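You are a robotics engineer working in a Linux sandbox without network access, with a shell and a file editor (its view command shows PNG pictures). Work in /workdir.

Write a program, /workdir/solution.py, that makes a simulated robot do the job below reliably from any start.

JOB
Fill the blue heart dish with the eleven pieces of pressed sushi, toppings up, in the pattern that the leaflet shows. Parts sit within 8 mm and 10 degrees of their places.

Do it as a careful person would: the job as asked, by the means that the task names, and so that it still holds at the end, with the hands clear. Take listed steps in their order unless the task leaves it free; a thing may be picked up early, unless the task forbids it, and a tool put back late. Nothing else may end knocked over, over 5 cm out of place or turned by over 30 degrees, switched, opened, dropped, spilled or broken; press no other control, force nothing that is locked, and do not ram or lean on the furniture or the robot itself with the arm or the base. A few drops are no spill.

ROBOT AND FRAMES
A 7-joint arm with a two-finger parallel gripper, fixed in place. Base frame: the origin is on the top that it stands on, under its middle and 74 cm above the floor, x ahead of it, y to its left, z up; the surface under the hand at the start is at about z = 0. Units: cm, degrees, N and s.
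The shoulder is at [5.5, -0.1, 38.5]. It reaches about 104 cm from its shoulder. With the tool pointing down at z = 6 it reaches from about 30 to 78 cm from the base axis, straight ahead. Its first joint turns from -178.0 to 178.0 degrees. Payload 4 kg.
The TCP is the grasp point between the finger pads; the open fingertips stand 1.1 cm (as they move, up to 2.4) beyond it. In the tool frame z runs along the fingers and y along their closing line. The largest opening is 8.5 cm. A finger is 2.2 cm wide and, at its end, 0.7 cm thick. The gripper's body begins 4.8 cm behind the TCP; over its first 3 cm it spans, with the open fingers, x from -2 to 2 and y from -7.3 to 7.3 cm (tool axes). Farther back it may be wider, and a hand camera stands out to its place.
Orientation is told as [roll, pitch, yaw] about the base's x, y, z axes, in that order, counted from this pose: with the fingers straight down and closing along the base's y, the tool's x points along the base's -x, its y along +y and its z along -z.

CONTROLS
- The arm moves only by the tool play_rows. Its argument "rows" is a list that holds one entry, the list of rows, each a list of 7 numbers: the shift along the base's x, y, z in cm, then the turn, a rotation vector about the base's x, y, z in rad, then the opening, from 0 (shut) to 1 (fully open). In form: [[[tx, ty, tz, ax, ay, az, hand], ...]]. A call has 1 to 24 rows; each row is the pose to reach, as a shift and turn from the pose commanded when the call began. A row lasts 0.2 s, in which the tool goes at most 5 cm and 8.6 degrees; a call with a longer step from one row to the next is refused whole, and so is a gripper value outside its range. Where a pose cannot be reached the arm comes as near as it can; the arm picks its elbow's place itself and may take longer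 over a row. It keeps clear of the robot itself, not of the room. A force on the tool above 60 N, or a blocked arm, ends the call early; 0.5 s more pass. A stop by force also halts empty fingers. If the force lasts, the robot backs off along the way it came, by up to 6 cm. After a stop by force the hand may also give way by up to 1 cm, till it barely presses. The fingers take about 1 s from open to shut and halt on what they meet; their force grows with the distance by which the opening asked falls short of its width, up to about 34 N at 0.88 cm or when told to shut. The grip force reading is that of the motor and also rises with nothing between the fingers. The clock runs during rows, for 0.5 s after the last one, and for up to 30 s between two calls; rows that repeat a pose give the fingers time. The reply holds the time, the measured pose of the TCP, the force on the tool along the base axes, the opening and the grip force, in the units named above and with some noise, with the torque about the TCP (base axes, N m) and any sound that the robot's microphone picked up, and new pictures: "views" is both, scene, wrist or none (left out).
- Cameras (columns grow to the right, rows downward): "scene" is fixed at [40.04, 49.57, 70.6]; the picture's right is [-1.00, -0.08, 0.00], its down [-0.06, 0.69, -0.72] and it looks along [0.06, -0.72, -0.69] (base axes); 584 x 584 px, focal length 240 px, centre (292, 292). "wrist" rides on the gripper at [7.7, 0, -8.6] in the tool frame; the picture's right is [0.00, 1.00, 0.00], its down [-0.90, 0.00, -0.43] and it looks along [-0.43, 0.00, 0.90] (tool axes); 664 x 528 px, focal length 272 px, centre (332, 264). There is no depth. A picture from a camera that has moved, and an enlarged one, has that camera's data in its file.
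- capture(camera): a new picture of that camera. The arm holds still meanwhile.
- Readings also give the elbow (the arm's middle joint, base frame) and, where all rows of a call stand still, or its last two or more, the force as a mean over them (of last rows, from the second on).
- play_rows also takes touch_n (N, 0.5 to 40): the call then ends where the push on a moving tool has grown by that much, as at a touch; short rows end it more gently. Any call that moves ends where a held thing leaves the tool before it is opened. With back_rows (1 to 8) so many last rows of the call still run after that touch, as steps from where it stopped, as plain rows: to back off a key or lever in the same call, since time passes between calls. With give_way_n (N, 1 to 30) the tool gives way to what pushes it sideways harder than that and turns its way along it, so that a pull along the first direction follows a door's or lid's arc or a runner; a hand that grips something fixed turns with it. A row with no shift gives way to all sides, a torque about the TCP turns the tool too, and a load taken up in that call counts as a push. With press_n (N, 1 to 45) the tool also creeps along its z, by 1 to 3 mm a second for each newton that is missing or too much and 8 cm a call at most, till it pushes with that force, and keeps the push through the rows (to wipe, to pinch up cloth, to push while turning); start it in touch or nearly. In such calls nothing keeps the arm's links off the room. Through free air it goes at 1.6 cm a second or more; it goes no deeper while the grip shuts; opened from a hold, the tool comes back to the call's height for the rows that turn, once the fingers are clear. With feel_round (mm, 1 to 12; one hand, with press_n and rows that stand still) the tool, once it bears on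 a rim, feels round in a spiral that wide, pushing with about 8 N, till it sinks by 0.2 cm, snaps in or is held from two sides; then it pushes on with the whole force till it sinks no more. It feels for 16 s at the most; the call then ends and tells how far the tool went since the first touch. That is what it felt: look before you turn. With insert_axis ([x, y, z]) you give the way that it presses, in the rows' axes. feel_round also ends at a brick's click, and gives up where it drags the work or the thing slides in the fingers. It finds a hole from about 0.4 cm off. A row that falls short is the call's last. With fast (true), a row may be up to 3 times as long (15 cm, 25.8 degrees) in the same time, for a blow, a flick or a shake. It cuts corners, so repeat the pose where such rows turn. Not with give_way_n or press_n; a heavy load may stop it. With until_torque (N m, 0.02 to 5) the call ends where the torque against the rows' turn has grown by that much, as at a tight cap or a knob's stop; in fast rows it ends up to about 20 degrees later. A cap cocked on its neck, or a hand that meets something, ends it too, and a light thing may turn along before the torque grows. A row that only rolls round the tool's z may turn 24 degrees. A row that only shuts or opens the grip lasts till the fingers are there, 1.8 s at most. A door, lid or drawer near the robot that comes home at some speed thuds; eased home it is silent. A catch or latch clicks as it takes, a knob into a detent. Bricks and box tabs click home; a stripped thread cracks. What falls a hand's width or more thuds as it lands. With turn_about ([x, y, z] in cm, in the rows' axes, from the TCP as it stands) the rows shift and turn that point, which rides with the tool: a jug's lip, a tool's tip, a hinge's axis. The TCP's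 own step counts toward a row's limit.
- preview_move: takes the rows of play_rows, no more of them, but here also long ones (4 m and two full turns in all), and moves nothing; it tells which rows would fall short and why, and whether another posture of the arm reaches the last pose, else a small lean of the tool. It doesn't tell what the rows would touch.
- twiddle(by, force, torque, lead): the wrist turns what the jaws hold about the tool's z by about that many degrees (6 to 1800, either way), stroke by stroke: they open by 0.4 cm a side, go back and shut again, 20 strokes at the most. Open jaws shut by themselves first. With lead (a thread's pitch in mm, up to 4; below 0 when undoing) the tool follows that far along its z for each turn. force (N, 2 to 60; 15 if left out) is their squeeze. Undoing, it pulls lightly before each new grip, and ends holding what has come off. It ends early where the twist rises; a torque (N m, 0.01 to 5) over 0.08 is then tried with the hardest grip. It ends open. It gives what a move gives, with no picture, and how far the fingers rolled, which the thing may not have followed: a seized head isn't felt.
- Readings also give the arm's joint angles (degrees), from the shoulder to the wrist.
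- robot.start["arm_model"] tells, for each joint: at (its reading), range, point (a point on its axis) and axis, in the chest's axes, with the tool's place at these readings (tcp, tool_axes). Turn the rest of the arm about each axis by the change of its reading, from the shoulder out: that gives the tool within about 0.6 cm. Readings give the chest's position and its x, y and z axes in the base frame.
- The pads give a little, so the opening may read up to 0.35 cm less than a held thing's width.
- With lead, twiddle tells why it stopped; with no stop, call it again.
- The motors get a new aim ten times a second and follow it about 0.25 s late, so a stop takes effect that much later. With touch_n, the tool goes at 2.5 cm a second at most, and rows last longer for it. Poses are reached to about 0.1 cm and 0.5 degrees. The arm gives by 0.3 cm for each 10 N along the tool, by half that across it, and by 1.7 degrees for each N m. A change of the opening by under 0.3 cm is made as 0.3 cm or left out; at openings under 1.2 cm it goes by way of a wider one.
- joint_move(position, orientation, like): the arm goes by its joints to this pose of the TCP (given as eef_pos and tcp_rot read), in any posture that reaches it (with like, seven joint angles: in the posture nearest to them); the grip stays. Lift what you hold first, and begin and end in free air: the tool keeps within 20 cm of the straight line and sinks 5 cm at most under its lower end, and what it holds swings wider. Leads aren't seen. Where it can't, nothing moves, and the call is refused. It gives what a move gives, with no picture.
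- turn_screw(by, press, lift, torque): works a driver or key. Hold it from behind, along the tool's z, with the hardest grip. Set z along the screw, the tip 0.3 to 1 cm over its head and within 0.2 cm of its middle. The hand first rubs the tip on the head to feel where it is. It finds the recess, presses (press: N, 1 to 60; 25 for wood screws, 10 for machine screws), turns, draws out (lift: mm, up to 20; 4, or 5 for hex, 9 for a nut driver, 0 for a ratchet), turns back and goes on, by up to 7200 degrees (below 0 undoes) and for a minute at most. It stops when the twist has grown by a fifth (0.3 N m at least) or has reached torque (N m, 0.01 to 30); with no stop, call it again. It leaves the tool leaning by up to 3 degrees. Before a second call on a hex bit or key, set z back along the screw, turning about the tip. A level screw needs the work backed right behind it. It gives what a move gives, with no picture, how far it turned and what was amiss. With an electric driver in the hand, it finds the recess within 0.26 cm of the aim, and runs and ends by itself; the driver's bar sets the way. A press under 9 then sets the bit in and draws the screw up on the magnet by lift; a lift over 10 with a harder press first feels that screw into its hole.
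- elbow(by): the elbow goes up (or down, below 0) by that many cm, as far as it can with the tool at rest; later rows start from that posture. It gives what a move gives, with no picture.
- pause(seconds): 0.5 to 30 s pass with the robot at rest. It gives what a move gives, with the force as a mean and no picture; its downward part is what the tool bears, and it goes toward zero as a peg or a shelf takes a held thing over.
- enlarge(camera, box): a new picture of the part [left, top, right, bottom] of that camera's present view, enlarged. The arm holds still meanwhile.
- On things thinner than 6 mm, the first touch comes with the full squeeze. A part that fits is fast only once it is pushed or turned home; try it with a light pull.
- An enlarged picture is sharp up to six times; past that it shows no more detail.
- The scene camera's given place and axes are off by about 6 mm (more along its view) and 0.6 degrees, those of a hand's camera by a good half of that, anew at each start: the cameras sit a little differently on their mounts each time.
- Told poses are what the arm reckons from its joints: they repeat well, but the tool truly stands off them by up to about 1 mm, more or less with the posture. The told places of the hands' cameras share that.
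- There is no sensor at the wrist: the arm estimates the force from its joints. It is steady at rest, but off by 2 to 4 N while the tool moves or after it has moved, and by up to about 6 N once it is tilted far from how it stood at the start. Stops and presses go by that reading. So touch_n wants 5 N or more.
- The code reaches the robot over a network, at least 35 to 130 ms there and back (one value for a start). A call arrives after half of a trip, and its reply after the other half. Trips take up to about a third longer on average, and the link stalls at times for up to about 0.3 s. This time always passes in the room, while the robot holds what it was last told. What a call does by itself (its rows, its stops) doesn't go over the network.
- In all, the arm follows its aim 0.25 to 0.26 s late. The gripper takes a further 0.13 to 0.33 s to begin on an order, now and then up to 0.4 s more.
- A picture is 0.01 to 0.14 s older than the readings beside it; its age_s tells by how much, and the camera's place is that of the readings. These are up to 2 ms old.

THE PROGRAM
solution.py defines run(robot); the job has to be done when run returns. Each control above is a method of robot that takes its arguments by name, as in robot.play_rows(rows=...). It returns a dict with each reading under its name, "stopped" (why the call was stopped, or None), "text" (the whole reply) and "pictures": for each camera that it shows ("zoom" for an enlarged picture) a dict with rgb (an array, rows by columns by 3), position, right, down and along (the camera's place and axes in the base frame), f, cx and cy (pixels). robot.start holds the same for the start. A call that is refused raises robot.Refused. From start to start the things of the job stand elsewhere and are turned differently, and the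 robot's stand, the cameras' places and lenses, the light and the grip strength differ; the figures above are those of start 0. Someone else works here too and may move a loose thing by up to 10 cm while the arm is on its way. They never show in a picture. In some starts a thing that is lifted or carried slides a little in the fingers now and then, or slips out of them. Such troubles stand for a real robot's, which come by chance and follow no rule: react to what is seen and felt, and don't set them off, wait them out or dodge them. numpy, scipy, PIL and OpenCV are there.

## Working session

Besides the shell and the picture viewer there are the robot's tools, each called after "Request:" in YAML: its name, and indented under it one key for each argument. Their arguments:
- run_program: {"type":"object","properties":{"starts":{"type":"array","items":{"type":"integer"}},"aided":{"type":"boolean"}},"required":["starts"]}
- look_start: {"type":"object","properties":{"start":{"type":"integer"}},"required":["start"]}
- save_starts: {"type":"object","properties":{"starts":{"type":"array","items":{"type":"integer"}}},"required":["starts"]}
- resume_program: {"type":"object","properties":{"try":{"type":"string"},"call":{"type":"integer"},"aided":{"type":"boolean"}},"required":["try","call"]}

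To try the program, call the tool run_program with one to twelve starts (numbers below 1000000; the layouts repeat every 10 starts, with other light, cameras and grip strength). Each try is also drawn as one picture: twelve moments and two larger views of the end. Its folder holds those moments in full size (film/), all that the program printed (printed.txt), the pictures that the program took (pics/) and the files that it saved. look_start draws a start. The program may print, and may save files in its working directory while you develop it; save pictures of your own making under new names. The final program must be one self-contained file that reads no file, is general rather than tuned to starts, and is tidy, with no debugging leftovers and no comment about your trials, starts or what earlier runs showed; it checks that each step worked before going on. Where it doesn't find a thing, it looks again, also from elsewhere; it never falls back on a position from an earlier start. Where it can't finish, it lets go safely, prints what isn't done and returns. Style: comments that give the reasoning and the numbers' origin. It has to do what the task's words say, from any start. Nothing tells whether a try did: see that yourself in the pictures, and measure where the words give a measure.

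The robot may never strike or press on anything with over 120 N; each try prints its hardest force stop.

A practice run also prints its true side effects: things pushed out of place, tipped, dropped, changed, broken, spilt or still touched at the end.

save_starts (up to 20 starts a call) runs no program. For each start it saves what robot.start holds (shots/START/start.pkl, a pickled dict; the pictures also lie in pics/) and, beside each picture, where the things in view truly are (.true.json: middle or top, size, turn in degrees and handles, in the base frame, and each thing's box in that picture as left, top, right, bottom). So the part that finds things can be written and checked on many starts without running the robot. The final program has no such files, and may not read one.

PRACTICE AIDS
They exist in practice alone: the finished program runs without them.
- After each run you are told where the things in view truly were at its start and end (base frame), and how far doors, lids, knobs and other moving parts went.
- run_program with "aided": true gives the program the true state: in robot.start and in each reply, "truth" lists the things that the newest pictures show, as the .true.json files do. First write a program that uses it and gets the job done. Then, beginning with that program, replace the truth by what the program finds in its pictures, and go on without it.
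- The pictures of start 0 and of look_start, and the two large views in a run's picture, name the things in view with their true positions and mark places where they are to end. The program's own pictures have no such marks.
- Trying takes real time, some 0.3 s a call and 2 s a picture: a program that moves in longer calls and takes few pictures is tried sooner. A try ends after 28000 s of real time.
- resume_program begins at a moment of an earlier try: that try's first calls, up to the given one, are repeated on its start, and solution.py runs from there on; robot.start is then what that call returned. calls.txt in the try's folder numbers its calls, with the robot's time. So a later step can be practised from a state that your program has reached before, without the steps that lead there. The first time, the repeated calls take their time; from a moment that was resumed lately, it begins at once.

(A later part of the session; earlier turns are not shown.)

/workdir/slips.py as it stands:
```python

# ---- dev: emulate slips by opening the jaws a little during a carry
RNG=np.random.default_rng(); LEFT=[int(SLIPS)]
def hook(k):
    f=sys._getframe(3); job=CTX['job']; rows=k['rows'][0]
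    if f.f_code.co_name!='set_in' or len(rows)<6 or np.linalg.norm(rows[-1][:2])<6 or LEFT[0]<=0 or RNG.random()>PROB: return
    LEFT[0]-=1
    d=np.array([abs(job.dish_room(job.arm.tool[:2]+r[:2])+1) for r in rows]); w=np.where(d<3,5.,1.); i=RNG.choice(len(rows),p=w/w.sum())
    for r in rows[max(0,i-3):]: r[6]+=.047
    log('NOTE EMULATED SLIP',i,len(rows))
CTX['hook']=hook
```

```bash
cd /workdir && wc -l vision.py job.py && cat build.sh && cat vision.py
```

```text
  517 vision.py
  945 job.py
 1462 total
cd /workdir
if [ "$1" = dev ]; then cat vision.py job.py debug.py > solution.py
elif [ "$1" = slips ]; then (cat vision.py job.py debug.py; echo "SLIPS=$2; PROB=$3"; cat slips.py) > solution.py
elif [ "$1" = tumble ]; then (cat vision.py job.py debug.py; echo "PLAN=$2"; cat tumble.py) > solution.py
else cat vision.py job.py | grep -v 'self\.dbg' > solution.py; fi
python3 -c "import ast;ast.parse(open('solution.py').read())"
"""Fills the heart dish with the eleven pieces of sushi, in the leaflet's pattern and order.

All measuring is done with the wrist camera, whose true mount is first found from the dish. Each
piece is measured just before it is picked, again in the hand over its slot, and once more after
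it is let go. A piece that is not where it should be is searched for, pushed into the open if it
is hemmed in, stood up on a tray if it has fallen over, and fetched anew. Units are cm and degrees.
"""
from collections import namedtuple
from contextlib import suppress
from itertools import chain, combinations, product

import cv2
import numpy as np
from scipy.ndimage import gaussian_filter, gaussian_filter1d, maximum_filter
from scipy.optimize import least_squares, minimize
from scipy.spatial.distance import cdist
from scipy.spatial.transform import Rotation

# ---------------------------------------------------------------- the things

# Sizes of the pieces, the dish and the trays, all of which stand on the table at z = 0.
HEIGHT, SLAB, BEVEL = 2.3, 0.6, 0.12     # a piece, the topping on it, the topping's rounded top edge
OVERHANG = 0.1                           # by how much the topping stands proud of the rice all round
RIM_Z, FLOOR_Z, TRAY_Z = 2.1, 0.8, 0.4
SHAPE = dict(salmon="fan", tuna="fan", cucumber="bar", radish="square", egg="square", nori="square")
PERIOD = dict(fan=360, bar=180, square=90, dish=360)      # turn after which a shape looks the same

# The toppings' hue (degrees), least saturation and range of brightness. The ranges are wide, as the sun
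# bleaches the pale toppings and turns salmon yellow; they only have to tell apart those of one shape.
LOOKS = dict(tuna=(-30, 5, 0.2, 0.35, 1.0), salmon=(5, 68, 0.06, 0.5, 1.0), cucumber=(50, 130, 0.15, 0.2, 1.0),
             egg=(33, 75, 0.12, 0.52, 1.0), radish=(-95, -20, 0.08, 0.33, 1.0), nori=(20, 215, 0.0, 0.0, 0.52))
# Their colours in white light, which serve until a piece of the kind has been seen from close by.
PLAIN_RGB = dict(tuna=(0.82, 0.4, 0.42), salmon=(0.93, 0.62, 0.44), egg=(0.9, 0.78, 0.4), cucumber=(0.52, 0.68, 0.33),
                 radish=(0.8, 0.56, 0.75), nori=(0.2, 0.2, 0.18), rice=(0.75, 0.6, 0.58))
RANDOM = np.random.default_rng(0)


def unit(deg):
    return np.stack([np.cos(np.radians(deg)), np.sin(np.radians(deg))], -1)


def wrap(deg, period=360):
    return (deg + period / 2) % period - period / 2


def turn(v, deg):
    c, s = unit(deg)
    return np.asarray(v, float) @ np.array([[c, s], [-s, c]])


def flat(xy, z, yaw):
    """A pose is x, y, z of a thing's top face, its yaw, and its tilts about the base's x and y."""
    return np.array([xy[0], xy[1], z, yaw, 0.0, 0.0])


def tilt(pose):
    return np.hypot(pose[4], pose[5])


def place(points, pose):
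    """Points of a thing (z = 0 on its top face) in the base frame."""
    local = np.c_[turn(points[:, :2], pose[3]), points[:, 2]]
    return pose[:3] + Rotation.from_rotvec([pose[4], pose[5], 0], degrees=True).apply(local)


# Points along a top edge, their outward normals, and what sort of edge each lies on.
Outline = namedtuple("Outline", "points normals sort")
FREE, SUNK, RIM, SEAM = range(4)  # a piece in the open or between others, the dish, topping on rice


def trace(line, step, sort):
    """Even samples along a closed counter-clockwise line."""
    line = np.vstack([line, line[:1]])
    way = np.r_[0, np.cumsum(np.linalg.norm(np.diff(line, axis=0), axis=1))]
    at = np.linspace(0, way[-1], int(way[-1] / step), endpoint=False)
    points = np.stack([np.interp(at, way, line[:, 0]), np.interp(at, way, line[:, 1]), 0 * at], 1)
    along = np.roll(points, -1, 0) - np.roll(points, 1, 0)
    normals = np.cross(along / np.linalg.norm(along, axis=1, keepdims=True), [0, 0, 1])
    return Outline(points, normals, np.full(len(at), sort))


def rounded(core):
    """A piece is a convex core grown by its corner radius, 0.49."""
    out = unit(np.arange(0.5, 360))
    return trace(core[np.argmax(out @ core.T, 1)] + 0.49 * out, 0.15, FREE)


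# The heart is a 9.9 square (3 x 3 cells of 3.3) with half discs on its +x and +y sides. Its frame
# sits in the square's middle. The rim's outer edge runs 0.57 outside of that figure.
CELL, LOBE = 3.3, 4.95
LOBE_EDGE = [LOBE, 0] + (LOBE + 0.57) * unit(np.linspace(-90, 84.2, 90))
CORNERS = np.array([[1, 1], [-1, 1], [-1, -1], [1, -1]])
OUTLINE = dict(
    square=rounded(CORNERS * [1.05, 1.05]),      # 3.1 x 3.1
    bar=rounded(CORNERS * [2.7, 1.05]),          # 6.4 x 3.1
    # A quarter disc in a 4.7 box, the apex towards -x, -y.
    fan=rounded(np.vstack([[-1.85, -1.85], -2.45 + 4.35 * unit(np.linspace(7.9, 82.1, 40))])),
    dish=trace(np.vstack([[-LOBE - 0.57] * 2, LOBE_EDGE, LOBE_EDGE[::-1, ::-1]]), 0.25, RIM))


def sunk(shape):
    return OUTLINE[shape]._replace(sort=OUTLINE[shape].sort * 0 + SUNK)


def depth_in(shape, pose, xy):
    """How far points lie inside a piece's footprint; below 0 outside of it."""
    points, normals, _ = OUTLINE[shape]
    local = turn(xy - pose[:2], -pose[3])
    return np.min((points * normals).sum(1) - local @ normals[:, :2].T, -1)


# Points all over a piece, their outward normals times the area each stands for, and which are rice.
Skin = namedtuple("Skin", "points areas rice")


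def skin(shape):
    points, normals, _ = (part[::3] for part in OUTLINE[shape])          # 0.45 apart
    grid = np.array(list(product(np.arange(-7, 8) * 0.44, repeat=2)))
    face = np.pad(grid[depth_in(shape, np.zeros(6), grid) > 0.1], ((0, 0), (0, 1)))
    parts = [(face - [0, 0, z], 0 * face + [0, 0, way * 0.44 ** 2]) for z, way in ((0, 1), (HEIGHT, -1))]
    levels = np.r_[0, SLAB / 2, np.linspace(SLAB, HEIGHT, 5)]
    parts += [(points - [0, 0, (a + b) / 2], normals * 0.45 * (b - a)) for a, b in zip(levels, levels[1:])]
    points, areas = map(np.vstack, zip(*parts))
    return Skin(points, areas, points[:, 2] < -SLAB)


SKIN = {shape: skin(shape) for shape in ("fan", "bar", "square")}


# ---------------------------------------------------------------- seeing

CAMERA_AT = np.array([7.7, 0.0, -8.6])           # the wrist camera and its axes in the tool frame
CAMERA_AXES = np.array([[0, 1, 0], [-0.903, 0, -0.43], [-0.43, 0, 0.903]])
PAD_HALF = 1.1                                   # half a finger's width


def fingertip(gap):
    """How far the tips stand beyond the TCP: they swing on 5.67 cm links, 1.1 when fully open."""
    return np.sqrt(5.67 ** 2 - (gap / 2 - 0.55) ** 2) - 3.22


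def lookup(image, pixels):
    return cv2.remap(image, pixels.astype(np.float32), None, cv2.INTER_LINEAR, borderMode=cv2.BORDER_REPLICATE)


def edge_field(image):
    """Each edge as a vector at twice the angle of its normal, and of about one length whatever its
    contrast. Summed along an outline, edges on it add up, and stripes and grain cancel out."""
    gx, gy = (np.atleast_3d(cv2.Sobel(image, -1, k, 1 - k)) / 8 for k in (1, 0))
    field = np.stack([(gx * gx - gy * gy).sum(2), 2 * (gx * gy).sum(2)], -1)
    return field / (np.linalg.norm(field, axis=2, keepdims=True) + 2.5 ** 2)     # less is the camera's noise


def colour_cast(picture):
    """The camera's white. The leaflet, the walls and the steel tray are neutral, and the palest things
    about; but where they are overexposed they tell nothing."""
    rgb = cv2.GaussianBlur(np.asarray(picture["rgb"], np.float32) / 255, (0, 0), 2).reshape(-1, 3)
    rgb = rgb[rgb.max(1) < 0.95]
    white = rgb[rgb.min(1) >= np.percentile(rgb.min(1), 90)].mean(0)
    return (white / white.max()).clip(0.75)


class View:
    """A wrist picture. mount is the camera's shift (cm) and turn (degrees) from its told place."""

    def __init__(self, picture, mount, white, gap):
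        self.rgb = (np.asarray(picture["rgb"], np.float32) / 255 / white).clip(0, 1)
        self.lab = cv2.cvtColor(self.rgb, cv2.COLOR_RGB2Lab)
        self.f, self.centre = picture["f"], np.array([picture["cx"], picture["cy"]]) - 0.5
        self.eye = np.array(picture["position"], float)
        self.axes = np.array([picture["right"], picture["down"], picture["along"]])
        self.mount, self.gap = mount, gap

    def project(self, points, mount=None):
        mount = self.mount if mount is None else mount
        q = (points - self.eye) @ self.axes.T - mount[:3]
        q = q + np.cross(np.radians(mount[3:]), q)
        return self.centre + self.f * q[..., :2] / np.maximum(q[..., 2:], 1e-3)

    def rays(self, pixels):
        q = np.c_[(pixels - self.centre) / self.f, np.ones(len(pixels))]
        return (q - np.cross(np.radians(self.mount[3:]), q)) @ self.axes

    def scale(self, point):
        """Pixels per cm at a point."""
        return self.f / max((point - self.eye) @ self.axes[2], 1)

    def inside(self, pixels):
        return ((pixels > 1) & (pixels < np.array(self.rgb.shape[1::-1]) - 2)).all(-1)

    def shows(self, points, blockers=()):
        """Which points are in the picture, and behind neither the gripper nor a (shape, pose)."""
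        seen = self.inside(self.project(points))
        eye = CAMERA_AT + self.mount[:3] @ CAMERA_AXES
        ray = CAMERA_AT + (points - self.eye) @ self.axes.T @ CAMERA_AXES - eye
        for x in (PAD_HALF, 0, -PAD_HALF):       # where the ray passes the fingers
            share = (x - eye[0]) / np.minimum(ray[..., 0], -1e-6)
            beside = np.abs(eye[1] + share * ray[..., 1]) - self.gap / 2
            back = fingertip(self.gap) + 0.1 - (eye[2] + share * ray[..., 2])
            finger = (beside > 0.1) & (back > 0) & (beside < 1.0 + 0.9 * back)
            seen &= (share > 1) | ~(finger | (back > 5))
        for shape, pose in blockers:
            for z in pose[2] - np.array([BEVEL, HEIGHT / 2, HEIGHT]):
                share = (self.eye[2] - z) / (self.eye[2] - points[..., 2:])
                passing = self.eye[:2] + share * (points[..., :2] - self.eye[:2])
                seen &= (share[..., 0] > 0.99) | (depth_in(shape, pose, passing) < -0.05)
        return seen

    def coloured_like(self, kind, pose, burnt=False):
        """Whether the top at a pose has that topping's colour; with burnt, an overexposed one passes."""
        points = OUTLINE[SHAPE[kind]].points
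        middle = points.mean(0)
        inner = np.vstack([middle + k * (points - middle) for k in (0.3, 0.55, 0.8)])
        rgb = lookup(self.rgb, self.project(place(inner, pose))[None])[0]
        whiteness = rgb.min(1)           # glare has the lamp's hue, so only the quarter with the least of it counts
        mean = rgb[whiteness <= np.percentile(whiteness, 25)].mean(0)
        hue, saturation, value = cv2.cvtColor(mean[None, None], cv2.COLOR_RGB2HSV)[0, 0]
        low, high, least, darkest, brightest = LOOKS[kind]
        hue_fits = (hue - low) % 360 <= high - low or (kind == "nori" and saturation < 0.08)
        return darkest <= value <= brightest and (hue_fits and saturation >= least or burnt and value > 0.97)

    def samples(self, shape, pose):
        """The colours that a piece shows: those of its topping and those of its rice."""
        points, areas, rice = SKIN[shape]
        at = place(points, pose)
        out, ray = place(points + areas, pose) - at, self.eye - at
        facing = (out * ray).sum(1) > 0.25 * np.linalg.norm(out, axis=1) * np.linalg.norm(ray, axis=1)
        rgb = lookup(self.rgb, self.project(at)[None])[0]
        return [rgb[facing & self.shows(at) & (rice == part)] for part in (False, True)]

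    def search(self, shape, middle, half, z, least=0.4):
        """Scores and poses within half of middle where the shape's outline shows at height z, the best
        first. The picture is redrawn as seen from straight above, and the outline slid over it."""
        points, normals, _ = OUTLINE[shape]
        cell, step = (0.22, 3) if shape == "dish" else (0.16 if half < 20 else 0.2, 6)
        r = int(np.linalg.norm(points, axis=1).max() / cell) + 1
        ticks = np.arange(-int(half / cell) - r, int(half / cell) + r + 1) * cell
        grid = np.stack([*np.meshgrid(middle[0] + ticks, middle[1] + ticks), np.full((len(ticks),) * 2, z)], -1)
        blur = max(0.5, 0.5 * cell * self.f / (self.eye[2] - z))
        top = lookup(cv2.GaussianBlur(self.lab, (0, 0), blur), self.project(grid))
        if shape == "dish":
            top = 2 * np.clip(6 - top[..., 2], 0, 22)            # blueness alone
        field = cv2.GaussianBlur(edge_field(top) * self.shows(grid)[..., None], (0, 0), 0.8)
        yaws, scores = np.arange(0, PERIOD[shape], step), []
        for yaw in yaws:
            stamp = np.zeros((2 * r + 1, 2 * r + 1, 2), np.float32)
            cols, rows = (np.round(turn(points[:, :2], yaw) / cell).astype(int) + r).T
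            angles = np.degrees(np.arctan2(normals[:, 1], normals[:, 0])) + yaw
            np.add.at(stamp, (rows, cols), unit(2 * angles) / len(points))
            scores.append(cv2.matchTemplate(field, stamp, cv2.TM_CCORR))
        best, which = np.max(scores, 0), np.argmax(scores, 0)
        peaks = np.argwhere((best == maximum_filter(best, 9)) & (best > least))
        peaks = sorted(peaks, key=lambda p: -best[p[0], p[1]])
        return [(best[i, j], flat(grid[i + r, j + r], z, yaws[which[i, j]])) for i, j in peaks]


ACROSS = np.arange(-100, 101) * 0.01             # offsets at which an edge is sought


class Edges:
    """The edges that a view shows near an outline, as a strength at each offset from each point."""

    def __init__(self, view, outline, pose, blockers):
        points, normals, sort = outline
        top = place(points, pose)
        up = place(points + [0, 0, 1], pose) - top
        facing = ((place(points + normals, pose) - top) * (view.eye - top)).sum(1)
        facing /= np.maximum((up * (view.eye - top)).sum(1), 1e-3)
        # Where a side face is turned to the camera, the colour ends at the foot of that face: for a
        # piece at the seam with the rice, for the dish in its own shadow, which is of no use.
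        sort = np.where((sort == FREE) & (facing > 0), SEAM, sort)
        points = points - np.outer(np.choose(sort, [BEVEL, BEVEL, 0, SLAB]), [0, 0, 1])
        seen = view.shows(place(points, pose), blockers) & ((sort != RIM) | (facing < 0.03))
        self.view, self.points = view, points[seen]
        self.dbg = np.nonzero(seen)[0], sort[seen]
        self.strength = np.zeros((seen.sum(), len(ACROSS)))
        self.at = view.project(place(self.points, pose))
        along = view.project(place(self.points + 0.01 * np.cross([0, 0, 1], normals[seen]), pose)) - self.at
        along /= np.linalg.norm(along, axis=1, keepdims=True)
        self.across = turn(along, 90)
        self.scale = view.scale(pose[:3])
        if not seen.any():
            return
        grid = self.at[:, None] + self.scale * ACROSS[:, None] * self.across[:, None]
        profile = np.mean([lookup(view.lab, grid + self.scale * k * along[:, None])
                           for k in np.linspace(-0.06, 0.06, 5)], 0)
        blur = max(0.025, 0.8 / self.scale) / 0.01
        profile = np.dstack([profile, np.linalg.norm(profile[..., 1:], axis=2)])
        light, red, yellow, chroma = np.moveaxis(gaussian_filter1d(profile, blur, axis=1, order=1) * blur, 2, 0)
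        # Any change of colour may be a piece's edge. But rice is paler than each topping, and at the
        # rim blue gives way to the table's yellow: that tells these edges from others beside them.
        change = np.sqrt(light ** 2 + red ** 2 + yellow ** 2)
        slope = np.choose(sort[seen][:, None], [change, change, 2 * yellow, 0.4 * light - 0.7 * chroma]).clip(0)
        peak = (slope == maximum_filter(slope, (1, 5))) & view.inside(grid)
        self.strength = peak * slope ** 2 / (slope ** 2 + 2.0 ** 2)          # grain stays under 2 Lab units

    def offsets(self, pose, mount=None):
        return ((self.view.project(place(self.points, pose), mount) - self.at) * self.across).sum(1) / self.scale

    def support(self, pose):
        """The share of the outline that has an edge right on it. A scrap of outline proves little."""
        near = match(self.strength, self.offsets(pose), max(0.06, 1.3 / self.scale))[2]
        return near.sum() / max(len(near), 40)


def match(strength, offsets, width):
    """For each point: the offset of the edge within about width of it, its weight, and its nearness."""
    weight = strength * np.exp(-0.5 * ((ACROSS - offsets[:, None]) / width) ** 2)
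    total = weight.sum(1)
    return weight @ ACROSS / (total + 1e-9), total / (total + 0.15), weight.max(1, initial=0)


GUESSES = RANDOM.uniform(-2, 2, (4000, 6))


def snap(views, outline, pose, spread, blockers=()):
    """Fits an outline to the edges in the views; returns its pose and its median support in them.

    spread says how far the pose may be off: one figure for each entry, or rows of directions.
    Guesses within twice that pick the right edges, and least squares on those edges does the rest."""
    free = np.diag(spread)[np.nonzero(spread)[0]] if np.ndim(spread) == 1 else np.asarray(spread)
    moved = np.zeros(len(free))
    for widths in ((0.1, 0.08, 0.06, 0.05, 0.04, 0.04), (0.05, 0.04, 0.04)):
        sets = [Edges(view, outline, pose, blockers) for view in views]
        slopes = np.vstack([np.stack([e.offsets(pose + 0.01 * d) / 0.01 for d in free], 1) for e in sets])
        strength = np.vstack([e.strength for e in sets])
        if len(strength) < 10:
            return pose, 0.0
        starts = np.zeros((1, len(free)))
        if not moved.any():
            wide = gaussian_filter1d(maximum_filter(strength, (1, 11)), 5, axis=1)
            guesses = GUESSES[:, :len(free)]
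            cells = np.clip(np.round(guesses @ slopes.T / 0.01).astype(int) + len(ACROSS) // 2, 0, len(ACROSS) - 1)
            merit = wide[np.arange(len(wide)), cells].mean(1) - 0.004 * (guesses ** 2).sum(1)
            starts = guesses[np.argsort(-merit)[:6]]
        results = []
        for x in starts:
            for width in widths:
                target, weight, near = match(strength, slopes @ x, width)
                weighted = slopes.T * weight / (4 * width) ** 2      # neighbouring points share their errors
                x = np.linalg.solve(np.eye(len(x)) + weighted @ slopes, weighted @ target - moved)
            results.append((near.mean() - 0.004 * x @ x, x))
        x = max(results, key=lambda result: result[0])[1]
        pose, moved = pose + x @ free, moved + x
    return pose, np.median([e.support(pose) for e in sets])


def fit_mount(views, dish):
    """The camera mount and the dish's pose that make all views of the dish agree, and the worst misfit."""
    found = []
    for view in views:
        for _, start in view.search("dish", dish[:2], 1.5, RIM_Z)[:1]:
            own, support = snap([view], OUTLINE["dish"], start, [0.25, 0.25, 0.5, 1.5, 0.3, 0.3])
            edges = Edges(view, OUTLINE["dish"], own, ())
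            target, weight, _ = match(edges.strength, edges.offsets(own), 0.04)
            if support > 0.7 and len(weight) > 80:
                found.append((edges, target, np.sqrt(weight / weight.sum())))

    def misfits(x, chosen):
        return [(e.offsets(flat(x, RIM_Z, x[2]), x[3:]) - target) * weight for e, target, weight in chosen]

    def fit(chosen):
        # A view is good to some 0.015 cm; the mount is off by some 0.4 cm and 0.4 degrees.
        x = least_squares(lambda x: np.concatenate([m / 0.015 for m in misfits(x, chosen)] + [x[3:] / 0.4]),
                          np.r_[dish[[0, 1, 3]], np.zeros(6)]).x
        return x[3:], flat(x, RIM_Z, x[2]), max(map(np.linalg.norm, misfits(x, chosen)))

    # Glare on the rim can spoil a view, so one may be left out; but all of them count if they agree.
    fits = [fit(chosen) for count in (len(views), len(views) - 1) for chosen in combinations(found, count)]
    return min(fits, key=lambda result: max(result[2], 0.03), default=(None, None, np.inf))


def find_leaflet(views):
    """The leaflet's plane (a normal towards the robot, and its offset) from print that two views share, or None."""
    sift, features, points = cv2.SIFT_create(), [], []
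    for view in views:
        keys, marks = sift.detectAndCompute((view.lab[..., 0] * 2.55).astype(np.uint8), None)
        if len(keys) > 1:
            features.append((view.eye + view.mount[:3] @ view.axes, view.rays(cv2.KeyPoint_convert(keys)), marks))
    for (eye, rays, marks), (eye2, rays2, marks2) in combinations(features, 2):
        for best, second in cv2.BFMatcher().knnMatch(marks, marks2, k=2):
            if best.distance < 0.75 * second.distance:
                pair = np.c_[rays[best.queryIdx], -rays2[best.trainIdx]]
                way, miss = np.linalg.lstsq(pair, eye2 - eye, rcond=None)[:2]
                point = eye + way[0] * pair[:, 0]
                if miss.sum() < 0.2 ** 2 and 5 < point[2] < 28:          # the rays meet, above the food
                    points.append(point)
    plane, most = None, 12
    for _ in range(300 if len(points) > most else 0):
        a, b, c = RANDOM.choice(points, 3, replace=False)
        normal = np.cross(b - a, c - a)
        normal *= np.sign(-normal[:2] @ a[:2]) / (np.linalg.norm(normal) + 1e-9)
        count = (np.abs((points - a) @ normal) < 0.4).sum()
        if count > most and 0.2 < normal[2] < 0.7:       # it leans back by some 30 degrees
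            plane, most = (normal, normal @ a), count
    return plane


# ---------------------------------------------------------------- finding a fallen piece

# A fallen piece may lie any way up, so it is found by its colours and not by its top's outline.

def cells(lab):
    return tuple(np.moveaxis(((lab + [0, 64, 64]) / [8, 2, 2]).astype(int).clip(0, 79), -1, 0))


def frequencies(lab):
    counts = np.zeros((13, 80, 80))
    np.add.at(counts, cells(lab), 1 / max(len(lab), 1))
    return gaussian_filter(counts, 0.8, mode="nearest")


def palette(samples):
    """How often each colour may show on a surface that showed these: deeper or paler, in other shade and glare."""
    rgb = RANDOM.choice(np.vstack(samples), 20000).clip(0, 1)
    depth, shade, glare = (RANDOM.uniform(*span, (len(rgb), 1)) for span in ((-0.65, 0.7), (-0.5, 0.5), (0, 0.68)))
    rgb = np.clip(rgb ** np.exp(depth) * np.exp(shade + RANDOM.normal(0, 0.01, rgb.shape)), 0, 1)
    rgb += (1 - rgb) * glare ** 2
    return frequencies(cv2.cvtColor(rgb.astype(np.float32)[None], cv2.COLOR_RGB2Lab)[0])


def graininess(view, scale):
    """From 0 to 1: whether the brightness changes in all directions, as on rice and not on stripes.
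    Even overexposed rice changes by 0.2 of its brightness per cm, and toppings by under 0.12."""
    light = cv2.GaussianBlur(view.lab[..., 0], (0, 0), 0.035 * scale)
    gx, gy = (cv2.Sobel(light, -1, k, 1 - k) / 8 * scale for k in (1, 0))
    xx, yy, xy, mean = (cv2.GaussianBlur(m, (0, 0), 0.2 * scale) for m in (gx * gx, gy * gy, gx * gy, light + 10))
    least = ((xx + yy) / 2 - np.hypot((xx - yy) / 2, xy)) / (0.15 * mean) ** 2
    return least ** 2 / (least ** 2 + 1)


def evidence(view, palettes, kind, known, centre, around):
    """For each pixel, from -1 to 1: whether it is the sought piece's topping, and whether its rice.

    Against that speak the known pieces' own colours where those stand, and the colours of the
    background, which is all that lies further than around from the centre."""
    scale = view.scale(centre)
    lab, grainy = cv2.GaussianBlur(view.lab, (0, 0), 0.04 * scale), graininess(view, scale)
    colour, blank = cells(lab), np.zeros(lab.shape[:2], np.uint8)
    top, rice, other = palettes[kind][colour], palettes["rice"][colour] * grainy, np.zeros(blank.shape)
    apart = cv2.circle(blank.copy(), view.project(centre).astype(int).tolist(), int(around * scale), 1, -1) == 0
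    for neighbour, pose in known:
        pixels = view.project(place(1.08 * SKIN[SHAPE[neighbour]].points + [0, 0, 0.1], pose))
        if view.inside(pixels).any():
            mask = cv2.fillConvexPoly(blank.copy(), cv2.convexHull(pixels.astype(np.int32)), 1) > 0
            other = np.maximum(other, mask * np.maximum(rice, palettes[neighbour][colour]))
            apart &= ~mask
    other += frequencies(lab[apart][::3])[colour] * (1 - 0.7 * grainy) + 2e-5        # no colour is impossible
    return (np.dstack([top - other, rice - other]) / (top + rice + other)[..., None]).astype(np.float32)


def cover(view, shown, shape, tops, frames, thin):
    """For many poses (top's middle, axes as rows): how much of a piece's mean silhouette lies on evidence for it."""
    points, areas, rice = (part[::thin] for part in SKIN[shape])
    shown, ray = lookup(shown, view.project(tops[:, None] + points @ frames)), view.eye - tops
    facing = np.einsum("pij,pj->pi", frames, ray / np.linalg.norm(ray, axis=1, keepdims=True)) @ areas.T
    silhouette = np.linalg.norm(areas, axis=1).sum() / 4
    return (facing.clip(0) * np.where(rice, shown[..., 1], shown[..., 0])).sum(1) / silhouette


def contour(view, field, shape, tops, frames):
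    """For many poses: how much of a piece's silhouette and seam lies on edges."""
    points, normals, _ = (part[::3] for part in OUTLINE[shape])
    foot = points - OVERHANG * normals - [0, 0, HEIGHT - BEVEL]
    rings = np.vstack([points - [0, 0, BEVEL], points - [0, 0, SLAB], foot])
    ahead = rings + 0.01 * np.tile(np.cross([0, 0, 1], normals), (3, 1))
    at, ahead = (view.project(tops[:, None] + line @ frames) for line in (rings, ahead))
    along = (ahead - at) @ [1, 1j] / (0.01 * view.scale(tops.mean(0)))
    ray = np.einsum("pij,pj->pi", frames, view.eye - tops)
    side, top = ray @ normals.T > 0, ray[:, 2:] > 0              # which faces are turned to the camera
    agreement = -(lookup(field, at) @ [1, -1j] * along ** 2).real / np.abs(along).clip(1e-6)
    return (agreement * np.hstack([side != top, side, side == top])).sum(1) / len(points)


def locate(views, maps, shape, centre):
    """The pose near centre in which a piece best fits all views, and how well it covers their evidence:
    0.6 or more for a true pose, about 0 for a false one.

    Random poses are bred in ever smaller steps, and the best survive. The colours find the piece;
    the edges, which are sharper but mislead from afar, have their say in the later rounds."""
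    points, scales = SKIN[shape].points, [view.scale(centre) for view in views]
    middle = points.mean(0)
    fields = [edge_field(cv2.GaussianBlur(view.lab, (0, 0), 0.04 * scale) * np.float32(scale / 10))
              for view, scale in zip(views, scales)]

    def blurred(images, cm):
        return [cv2.GaussianBlur(image, (0, 0), cm * scale) for image, scale in zip(images, scales)]

    def merit(centres, turns, soft, sharp=()):
        frames = turns.as_matrix().transpose(0, 2, 1)
        tops, thin = centres - middle @ frames, 3 if len(centres) > 600 else 1
        total = sum(cover(view, shown, shape, tops, frames, thin) for view, shown in zip(views, soft))
        total += sum(contour(view, field, shape, tops, frames) for view, field in zip(views, sharp))
        lowest = tops[:, 2] + (frames[..., 2] @ points.T).min(1)
        return total / len(views) + lowest.clip(max=0)           # nothing lies in the table

    centres = centre + RANDOM.uniform(-1, 1, (6000, 3)) * [2.5, 2.5, 1.7]
    turns = Rotation.from_quat(RANDOM.normal(size=(6000, 4)))
    for keep, step in zip((80, 60, 40, 30, 20, 12, 8, 6, 4, 3, 2, 1), np.geomspace(0.6, 0.04, 12)):
        soft, sharp = blurred(maps, max(0.12, step / 2)), blurred(fields, max(0.05, step / 2)) if keep <= 20 else ()
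        best = np.argsort(-merit(centres, turns, soft, sharp))[:keep]
        for _ in range(3):
            parents = np.repeat(best, 40)
            change = RANDOM.normal(0, step, (len(parents), 6)) * RANDOM.random((len(parents), 1))
            change[::40] = 0             # each parent stays in the running
            centres = centres[parents] + change[:, :3]
            turns = Rotation.from_rotvec(change[:, 3:] / 1.2) * turns[parents]
            best = merit(centres, turns, soft, sharp).reshape(keep, 40).argmax(1) + 40 * np.arange(keep)
        centres, turns = centres[best], turns[best]
    up = turns[0].apply([0, 0, 1])
    axis, angle = np.array([-up[1], up[0], 0]) / np.hypot(up[0], up[1]), np.degrees(np.arccos(up[2]))
    yaw = (Rotation.from_rotvec(-angle * axis, degrees=True) * turns[0]).as_rotvec(degrees=True)[2]
    # The tilt is good to 9 degrees, so a piece that near to lying on its side or topping is taken to do so.
    angle = next((rest for rest in (90, 180) if abs(angle - rest) < 10), angle)
    pose = np.r_[0, 0, 0, yaw, angle * axis[:2]]
    pose[:3] = centres[0] - place(middle[None], pose)[0]
    return pose, merit(centres, turns, soft)[0]
```

```bash
cd /workdir && sed -n 1,420p job.py
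```

```text
# ---------------------------------------------------------------- moving

# A tool pose is x, y, z of the TCP; the heading of the camera's side; the pitch about the closing
# line, which leans the wrist towards that heading; and the roll, which is that line's own slope.
FULL_GAP = 8.5
AXIS = np.array([6.0, 0.0])      # where the first joint's axis meets the table
WRIST_BACK, WRIST_LEAST = 31.0, 24.8     # the wrist lies this far behind the TCP, and folds no nearer to AXIS
HIGH = 32.0                      # a TCP this high clears the leaflet (26.5)
FELT = 0.35                      # a motor force from which on the jaws hold something; empty they read 0.1 N


class GiveUp(Exception):
    """The job cannot go on."""


def azimuth(xy):
    return np.degrees(np.arctan2(xy[1] - AXIS[1], xy[0] - AXIS[0]))


def tool_axes(tool):
    return Rotation.from_euler("ZXY", tool[[3, 5, 4]], degrees=True).as_matrix() * [1, -1, -1]


def wrist_from_axis(tool):
    return tool[:2] - WRIST_BACK * tool_axes(tool)[:2, 2] - AXIS


def shifted(tool, x, y, z):
    return tool + [x, y, z, 0, 0, 0]


def at_height(tool, z):
    return shifted(tool, 0, 0, z - tool[2])


def in_reach(tool):
    """The pose, moved outwards as far as the wrist needs it."""
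    wrist = wrist_from_axis(tool)
    return shifted(tool, *(wrist * max(0, WRIST_LEAST / np.linalg.norm(wrist) - 1)), 0)


def upright(tool, z):
    return in_reach(np.array([*tool[:2], z, tool[3], 0, 0]))


def drawn_back(tool, rise):
    """The pose moved back along the fingers until it is that much higher; more steeply if they lie flat."""
    along = tool_axes(tool)[:, 2]
    return shifted(tool, *(along[:2] * rise / min(along[2], -0.7)), rise)


def within(xy, centre, radius):
    """The nearest place that is at most radius from the centre."""
    return centre + (xy - centre) * radius / max(radius, np.linalg.norm(xy - centre))


def between(start, goal, step, turn_step):
    """Even steps from one pose to another, the last of which is the goal."""
    count = int(max(np.linalg.norm((goal - start)[:3]) / step, np.abs(goal - start)[3:].sum() / turn_step)) + 1
    return np.linspace(start, goal, count + 1)[1:]


class Arm:
    """Keeps track of the commanded pose, since rows count from that and not from the measured one."""

    def __init__(self, robot):
        self.robot, self.reply = robot, robot.start
        self.gap, self.mount, self.white = FULL_GAP, np.zeros(6), colour_cast(robot.start["pictures"]["wrist"])
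        self.lost_at = []                # where a loss was last reported, if at all since the last pick
        # The last joint tells how the hand is wound up, which the orientation alone does not.
        self.tool = np.array([0, 0, 0, azimuth(robot.start["eef_pos"]) + robot.start["joint angles"][6], 0, 0])
        self.take_measured_pose()

    def take_measured_pose(self):
        axes = Rotation.from_euler("xyz", self.reply["tcp_rot"], degrees=True).as_matrix() * [-1, -1, 1]
        heading, roll, pitch = Rotation.from_matrix(axes).as_euler("ZXY", degrees=True)
        self.tool = np.array([*self.reply["eef_pos"], self.tool[3] + wrap(heading - self.tool[3]), pitch, roll])

    def path(self, goals, step, turn_step):
        """One call's poses on the way through the goals, each with the number of goals passed by then."""
        path, last = [], self.tool
        for number, goal in enumerate(goals):
            for via in [*map(in_reach, between(last, goal, step, turn_step)[:-1]), goal]:
                path += [(tool, number) for tool in between(last, via, step + 0.4, turn_step)]
                last = via
            path[-1] = goal, number + 1
        return path[:24]

    def rows(self, path, gap):
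        rows, before = [], np.zeros(3)
        for tool, _ in path:
            spin = Rotation.from_matrix(tool_axes(tool) @ tool_axes(self.tool).T).as_rotvec()
            if np.linalg.norm(spin - before) > np.pi:    # past half a turn the vector would flip
                spin *= 1 - 2 * np.pi / np.linalg.norm(spin)
            rows.append([*(tool[:3] - self.tool[:3]), *spin, gap / FULL_GAP])
            before = spin
        return [rows]

    def reaches(self, goals, gap):
        """Whether the arm can go through these poses without meeting its limits or its own stand."""
        try:
            return "would fall short" not in self.robot.preview_move(rows=self.rows(self.path(goals, 20, 60), gap))
        except self.robot.Refused:
            return False

    def mind_elbow(self):
        """Left to itself the elbow wanders sideways, towards the walls; in free air it is put back on top."""
        aside = turn(self.reply["elbow"][:2] - AXIS, -azimuth(AXIS + wrist_from_axis(self.tool)))[1]
        if abs(aside) > 12 and self.tool[2] > 6:
            self.robot.elbow(by=25)

    def mind_posture(self):
        """Where the shoulder or the wrist is almost straight, it may come out of that flipped by half a turn,
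        which leaves the joints no room to turn. This flips it back; the hand swings out by some 10 cm."""
        if max(abs(self.reply["joint angles"][k]) for k in (2, 4)) > 90:
            turned = Rotation.from_matrix(tool_axes(self.tool) * [-1, 1, -1]).as_euler("xyz", degrees=True)
            plain = [azimuth(self.tool), 25, 0, 130, 0, 25, self.tool[3] - azimuth(self.tool)]
            with suppress(self.robot.Refused):
                self.reply = self.robot.joint_move(position=list(self.tool[:3]), orientation=list(turned), like=plain)
                self.take_measured_pose()

    def go(self, *goals, gap=None, step=4.0, **options):
        """Moves through the goals, step cm a row. False if it does not get there."""
        self.gap = self.gap if gap is None else gap
        goals, stops = list(goals), 0
        while goals and stops < 6:
            path = self.path(goals, step, 8.4)
            self.reply = self.robot.play_rows(rows=self.rows(path, self.gap), **options)
            stopped = self.reply["stopped"]
            if not stopped and np.linalg.norm(self.reply["eef_pos"] - path[-1][0][:3]) < 0.5:
                self.tool, goals = path[-1][0], goals[path[-1][1]:]
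                self.mind_elbow()
                continue
            self.take_measured_pose()
            # With so light a grip a reported loss may be none; the next picture decides.
            if "left the tool" in str(stopped):
                self.lost_at = [self.tool[:2]]
            elif stopped:
                return False
            reached = min(path, key=lambda p: np.linalg.norm(p[0] - self.tool))[1]
            goals, stops = goals[min(reached, len(goals) - 1):], stops + 1
            if not stopped and self.tool[2] > 6:         # fell short at the robot's own stand: go round it
                goals.insert(0, shifted(self.tool, *(1.5 * unit(azimuth(self.tool))), 0))
        return not goals

    def travel(self, goal, z, **options):
        """Goes to the goal, or as near as the arm reaches, no lower than z: up, across, then down."""
        z = max(z, min(self.tool[2], goal[2]))
        ways = [at_height(self.tool, z)] * int(self.tool[2] < z) + [at_height(goal, z)] * int(goal[2] < z)
        for _ in range(2):
            if self.go(*ways, goal, **options) or not self.reply["stopped"]:
                return
            ways = [upright(self.tool, z + 3), at_height(goal, z + 3)]
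        raise GiveUp(f"the arm is stopped on its way ({self.reply['stopped']})")

    def feels(self):
        """Whether the jaws press on something, by a mean of the motor's force, which is noisy."""
        replies = [self.reply] + [self.robot.pause(seconds=0.5) for _ in range(2)]
        return np.mean([reply["grasp_force"] for reply in replies]) > FELT

    def look(self, point=None, half=0.0):
        """The wrist picture: all of it, or enlarged to half cm around a point."""
        if point is None:
            return View(self.robot.capture(camera="wrist")["pictures"]["wrist"], self.mount, self.white, self.gap)
        lens = self.robot.start["pictures"]["wrist"]
        size = np.array(lens["rgb"].shape[1::-1])
        q = CAMERA_AXES @ ((point - self.tool[:3]) @ tool_axes(self.tool) - CAMERA_AT)
        radius = np.minimum(lens["f"] * half / max(q[2], 1) * size / size[1], size / 2)
        middle = np.clip([lens["cx"], lens["cy"]] + lens["f"] * q[:2] / max(q[2], 1), radius, size - radius)
        box = [int(v) for v in (*(middle - radius), *(middle + radius))]
        return View(self.robot.enlarge(camera="wrist", box=box)["pictures"]["zoom"], self.mount, self.white, self.gap)

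    def hand(self):
        """1 if the camera is swung to the left of the arm, else -1."""
        return 1 if self.tool[3] > azimuth(self.tool) else -1

    def over(self, xy, z, swing=None):
        """A pose from which the camera looks down on xy. It sees 19 degrees ahead of straight down and
        35 back to the fingers, so it stands 8 ahead. swing is its heading from the radial one."""
        if swing is None:
            swing = np.clip(self.tool[3] - azimuth(self.tool), -100, 100)
        heading = azimuth(xy) + swing
        back = CAMERA_AT[0] - (z - CAMERA_AT[2] - RIM_Z) * np.tan(np.radians(8))
        return in_reach(np.array([*(xy - back * unit(heading)), z, heading, 0, 0]))


# ---------------------------------------------------------------- planning

# The leaflet's pattern in the dish's frame, in its order: four fans, two bars, five squares.
Slot = namedtuple("Slot", "kind xy yaw")
FAN = LOBE / 2 - 0.025           # a fan's middle from the lobe's: half its box and a 0.1 joint
SLOTS = [Slot("salmon", (LOBE + FAN, -FAN), -90), Slot("salmon", (-FAN, LOBE + FAN), 90),
         Slot("tuna", (LOBE + FAN, FAN), 0), Slot("tuna", (FAN, LOBE + FAN), 0),
         Slot("cucumber", (CELL / 2, -CELL), 0), Slot("cucumber", (-CELL, CELL / 2), 90),
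         Slot("radish", (-CELL, -CELL), 0), Slot("nori", (0, 0), 0),
         Slot("egg", (CELL, 0), 0), Slot("egg", (0, CELL), 0), Slot("radish", (CELL, CELL), 0)]
TOP_Z = FLOOR_Z + HEIGHT
WALL = LOBE + 0.29               # the rim's inner edge from a lobe's middle

# Where a shape is gripped, its width there, and the headings that close on it so. A fan is taken
# from its apex to the middle of its arc, for its weight lies on that line.
Hold = namedtuple("Hold", "at width sides")
HOLD = dict(fan=Hold((-0.61, -0.61), 4.5, (135, -45)), bar=Hold((0, 0), 3.1, (0, 180)),
            square=Hold((0, 0), 3.1, (0, 90, 180, 270)))
# All lines along which a fallen piece can be gripped: a point, the direction, the width, a cost.
# Taken by an end of its arc, a fan hangs lopsided and tends to swing out: a last resort.
LINES = dict(fan=[((-0.61, -0.61), (1, 1, 0), 4.5, 0), ((-0.3, -0.3), (0, 0, 1), HEIGHT, 15),
                  ((0, 0), (1, -1, 0), 6.25, 70), ((0, -1.3), (1, 0, 0), 4.7, 70), ((-1.3, 0), (0, 1, 0), 4.7, 70)],
             bar=[((0, 0), (0, 1, 0), 3.1, 0), ((0, 0), (1, 0, 0), 6.4, 5), ((0, 0), (0, 0, 1), HEIGHT, 15)],
             square=[((0, 0), (0, 1, 0), 3.1, 0), ((0, 0), (1, 0, 0), 3.1, 0), ((0, 0), (0, 0, 1), HEIGHT, 15)])
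# Closed further than 1 mm under a thing's width the jaws may press with 20 N, and rice dents from
# 7 N on. 1 mm gives about 1 N, under which a heavy piece creeps down a little while it is carried.
SQUEEZE = 0.1
PLAY = 1.0                       # the jaws open this much wider than the piece
CARRY_TIPS = TOP_Z + HEIGHT + 0.3        # even a piece hanging from the very tips clears the others
# Points of the gripper's body, of its wider base and of the camera, in the tool frame.
BODY = np.array([*product((-2, 0, 2), (-7.3, -4.5, 0, 4.5, 7.3), [-4.8]), *product([-4.5], (-2, 2), (-10, -14)),
                 (10, -1.5, -7.5), (10, 1.5, -7.5)])
# The pitches and rolls at which a fallen piece may be let go; beyond them the wrist or the camera
# comes near the table. Past -55 there is room only for a piece that stands tall.
LEANS = [(pitch, 0) for pitch in range(-80, 26, 5)] + [(0, -45), (0, 45)]
NUDGE = 3.0                      # a push this long frees room for an open finger

Grasp = namedtuple("Grasp", "cost side pitch depth spin")
TOO_HARD = 40                    # a grasp's cost from which on it is not tried


def in_dish(dish, local):
    """A pose in the dish's frame, in the base frame."""
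    return flat(dish[:2] + turn(local[:2], dish[3]), local[2], dish[3] + local[3])


def wall_room(xy):
    """How far points of the dish's frame lie inside its wall."""
    x, y = xy[..., 0], xy[..., 1]
    return np.maximum(*(np.minimum(a + WALL, WALL - np.hypot(np.maximum(a - LOBE, 0), b)) for a, b in ((x, y), (y, x))))


def best_place(number, filled):
    """The pose in the dish that shares a slot's spare room evenly between the wall, the pieces that
    are there and those still to come."""
    slot = SLOTS[number]
    points = turn(OUTLINE[SHAPE[slot.kind]].points[:, :2], slot.yaw)
    others = [(SHAPE[s.kind], filled.get(k, flat(s.xy, TOP_Z, s.yaw))) for k, s in enumerate(SLOTS) if k != number]

    def crowding(xy):
        gaps = [wall_room(xy + points).min()] + [-depth_in(shape, pose, xy + points).max() for shape, pose in others]
        return np.exp(-np.array(gaps) / 0.1).sum()

    options = dict(initial_simplex=slot.xy + 0.1 * CORNERS[:3], xatol=0.005, fatol=1e-3)
    return flat(minimize(crowding, slot.xy, method="Nelder-Mead", options=options).x, TOP_Z, slot.yaw)


def tool_for(shape, pose, side, pitch, depth):
    """The tool pose that holds a level piece with the fingertips depth under its top."""
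    middle = pose[:2] + turn(HOLD[shape].at, pose[3])
    heading = azimuth(middle) + wrap(pose[3] + side - azimuth(middle))
    under = middle - depth / 2 * np.tan(np.radians(pitch)) * unit(heading)
    tips = np.array([*under, pose[2] - depth, heading, pitch, 0])
    return shifted(tips, *(-tool_axes(tips)[:, 2] * fingertip(HOLD[shape].width)))


def dip(pitch):
    """How far a pitched fingertip's corner reaches under its middle."""
    return PAD_HALF * abs(np.sin(np.radians(pitch)))


def tilt_cost(shape, axes):
    """What it costs to let a piece go with its own axes (rows) so. Under 53 degrees it falls upright by
    itself. One that lies on its topping can only be brought onto its side in one go, and needs a second.
    It lags in the fingers and lands with a rock, so its middle has to pass well over its lowest edge."""
    angle = np.degrees(np.arccos(axes[2, 2].clip(-1, 1)))
    if angle < 48:
        return 0.02 * angle ** 2
    points = SKIN[shape].points[:, :2]
    edge = ((points.mean(0) - points) @ axes[:2, 2]).max() / max(np.linalg.norm(axes[:2, 2]), 1e-6)
    past = 180 - angle - np.degrees(np.arctan2(edge, HEIGHT / 2))
    return 100 + 0.02 * max(0, angle - 90) ** 2 + 4 * np.clip(35 - past, 0, 30)


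def poised(body, grip, xy, heading, lean):
    """The tool pose that holds a gripped piece over a tray at xy. It stays 0.5 clear, since the least
    touch would twist it out of so light a grip."""
    tool = np.array([0, 0, 0, heading, *lean])
    points = (body - grip[:3]) @ tool_axes(grip) @ tool_axes(tool).T
    return shifted(tool, *(xy - points.mean(0)[:2]), TRAY_Z + 0.5 - points[:, 2].min())


def hand_points(width):
    """Points of the hand, with those that the fingers sweep as they close to that width. A finger
    is 0.7 thick at its tip and thickens from there."""
    return np.vstack([BODY, [(x, y * (width / 2 + k * (PLAY / 2 + 0.8 + 0.6 * back)), fingertip(width) - back)
                             for x, y, k, back in product(np.linspace(-PAD_HALF, PAD_HALF, 4), (-1, 1),
                                                          (0, 0.33, 0.67, 1), (0, 0.6, 1.3, 2.5))]])


# ---------------------------------------------------------------- the job

# Places to look round from (distance from AXIS, azimuth). The first five overlap so that all
# within easy reach is seen twice; the others serve when something is still missing.
FAR, ROAM = 50, 17               # further from AXIS, or from all food, the hand may come near a wall
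STATIONS = [AXIS + r * unit(a) for r, angles in ((33, (-75, -50, -25, 0, 25)), (FAR, (35, 15, -5, -25, -50, -75)),
                                                 (33, (-100, -62, -37, -12, 12, 50, 75))) for a in angles]
# Places round a fallen piece that show it from above and some 25 degrees aslant from four sides:
# outwards, to the left, and the camera's swing.
RING = [(0, 20, 90), (18, 0, 90), (0, 0, 0), (-14, 0, -90), (0, -20, -90)]
SURE = 0.7                       # the support of a true outline; chance edges give less

Sighting = namedtuple("Sighting", "kind pose score eye")


def agree(a, b):
    """Whether two sightings show the same piece from two places."""
    return a.kind == b.kind and np.linalg.norm(a.eye - b.eye) > 6 and np.linalg.norm(a.pose[:2] - b.pose[:2]) < 0.7 \
        and abs(wrap(a.pose[3] - b.pose[3], PERIOD[SHAPE[a.kind]])) < 13


class Job:
    def __init__(self, robot):
        self.arm = Arm(robot)
        self.dish = self.leaflet = None
        self.filled = {}                 # slot number: pose in the dish's frame
        self.loose = {kind: [] for kind in SHAPE}        # poses of the pieces still to be fetched
        self.strays = []                 # kinds and poses of those that cannot be fetched as they lie
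        self.trail = {kind: [] for kind in SHAPE}        # where the last piece of a kind was handled
        self.colours = {name: [rgb * RANDOM.lognormal(0, 0.06, (20, 3))] for name, rgb in PLAIN_RGB.items()}
        self.tray_places = []            # where the pieces stood at first
        self.home = None                 # the tool pose at which to set down the piece in the hand
        self.failures = 0                # attempts in a row that filled no slot
        self.hunts = {kind: 0 for kind in SHAPE}         # searches for a kind since it last filled a slot

    # -- what stands where

    def placed(self):
        return [(SLOTS[k].kind, in_dish(self.dish, local)) for k, local in self.filled.items()]

    def blockers(self):
        return [(SHAPE[kind], pose) for kind, pose in self.placed()]

    def known(self):
        return self.placed() + self.strays + [(kind, pose) for kind, poses in self.loose.items() for pose in poses]

    def is_taken(self, xy, margin):
        """Whether a place lies within margin of a known piece."""
        return any(depth_in(SHAPE[kind], pose, xy) > -margin for kind, pose in self.known())

    def dish_room(self, xy):
        return wall_room(turn(xy - self.dish[:2], -self.dish[3]))

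    def dish_middle(self):
        return place(np.array([[1.5, 1.5, 0]]), self.dish)[0]

    def nearest_food(self, xy):
        """Of the dish's place and those where the pieces stood at first, the nearest one."""
        places = [self.dish[:2], *self.tray_places]
        return places[cdist([xy], places).argmin()]

    def slot_pose(self, number, spin=0):
        return in_dish(self.dish, flat(SLOTS[number].xy, TOP_Z, SLOTS[number].yaw + spin))

    def wanted(self, kind):
        """The free slots for a kind of piece."""
        return [k for k, slot in enumerate(SLOTS) if slot.kind == kind and k not in self.filled]

    def missing(self):
        """The kinds that have more free slots than known loose pieces."""
        return [kind for kind in SHAPE if len(self.loose[kind]) < len(self.wanted(kind))]

    def ground(self, xy, but=None):
        """The height of the highest thing known to lie under each point, but for the piece at that pose."""
        room = self.dish_room(xy)
        height = np.select([room > 0.25, room > -0.6], [FLOOR_Z, RIM_Z], TRAY_Z)
        for kind, pose in self.known():
            if pose is but or np.linalg.norm(xy - pose[:2], axis=1).min() > 4.5:
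                continue
            if tilt(pose) == 0:
                height = np.maximum(height, pose[2] * (depth_in(SHAPE[kind], pose, xy) > -0.2))
            else:
                body = place(SKIN[SHAPE[kind]].points, pose)
                height = np.maximum(height, (body[:, 2] * (cdist(xy, body[:, :2]) < 0.4)).max(1))
        return height

    def learn_colours(self, view, kind, pose):
        for name, samples in zip((kind, "rice"), view.samples(SHAPE[kind], pose)):
            self.colours[name].append(samples)

    # -- looking round

    def stations(self, near=None):
        """Pictures from high up, one after another: the five main ones first, or those nearest a place."""
        arm, spots = self.arm, list(STATIONS)
        if near is not None:
            spots.sort(key=lambda xy: np.linalg.norm(xy - near))
        elif azimuth(arm.tool) > azimuth(spots[2]):
            spots[:5] = spots[4::-1]
        swing = 90 * arm.hand()          # the picture's long side lies radially
        for xy in spots:
            arm.travel(arm.over(xy, HIGH, swing), HIGH, gap=FULL_GAP, step=4.5)
            yield arm.look()

    def find_dish(self, near=None):
        """Looks round until two views agree on the dish, as they do not on its picture in the leaflet."""
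        views, sightings = [], []
        for view in self.stations(near):
            views.append(view)
            # A full dish shows little blue and scores only some 0.3, so its rim has to fit all the better.
            for score, start in view.search("dish", view.eye[:2], 22, RIM_Z, least=0.25)[:1]:
                if snap([view], OUTLINE["dish"], start, [0.25, 0.25, 0.5, 1.5, 0, 0])[1] > max(0.55, 1 - score):
                    sightings.append(start)
            for a, b in combinations(sightings[::-1], 2):
                if np.linalg.norm(a[:2] - b[:2]) < 2 and abs(wrap(a[3] - b[3])) < 10:
                    self.dish = a
                    return views
        raise GiveUp("the dish is not to be found")

    def calibrate(self):
        """Finds the camera's true mount from the dish, seen from two sides, two heights and aside."""
        arm = self.arm
```

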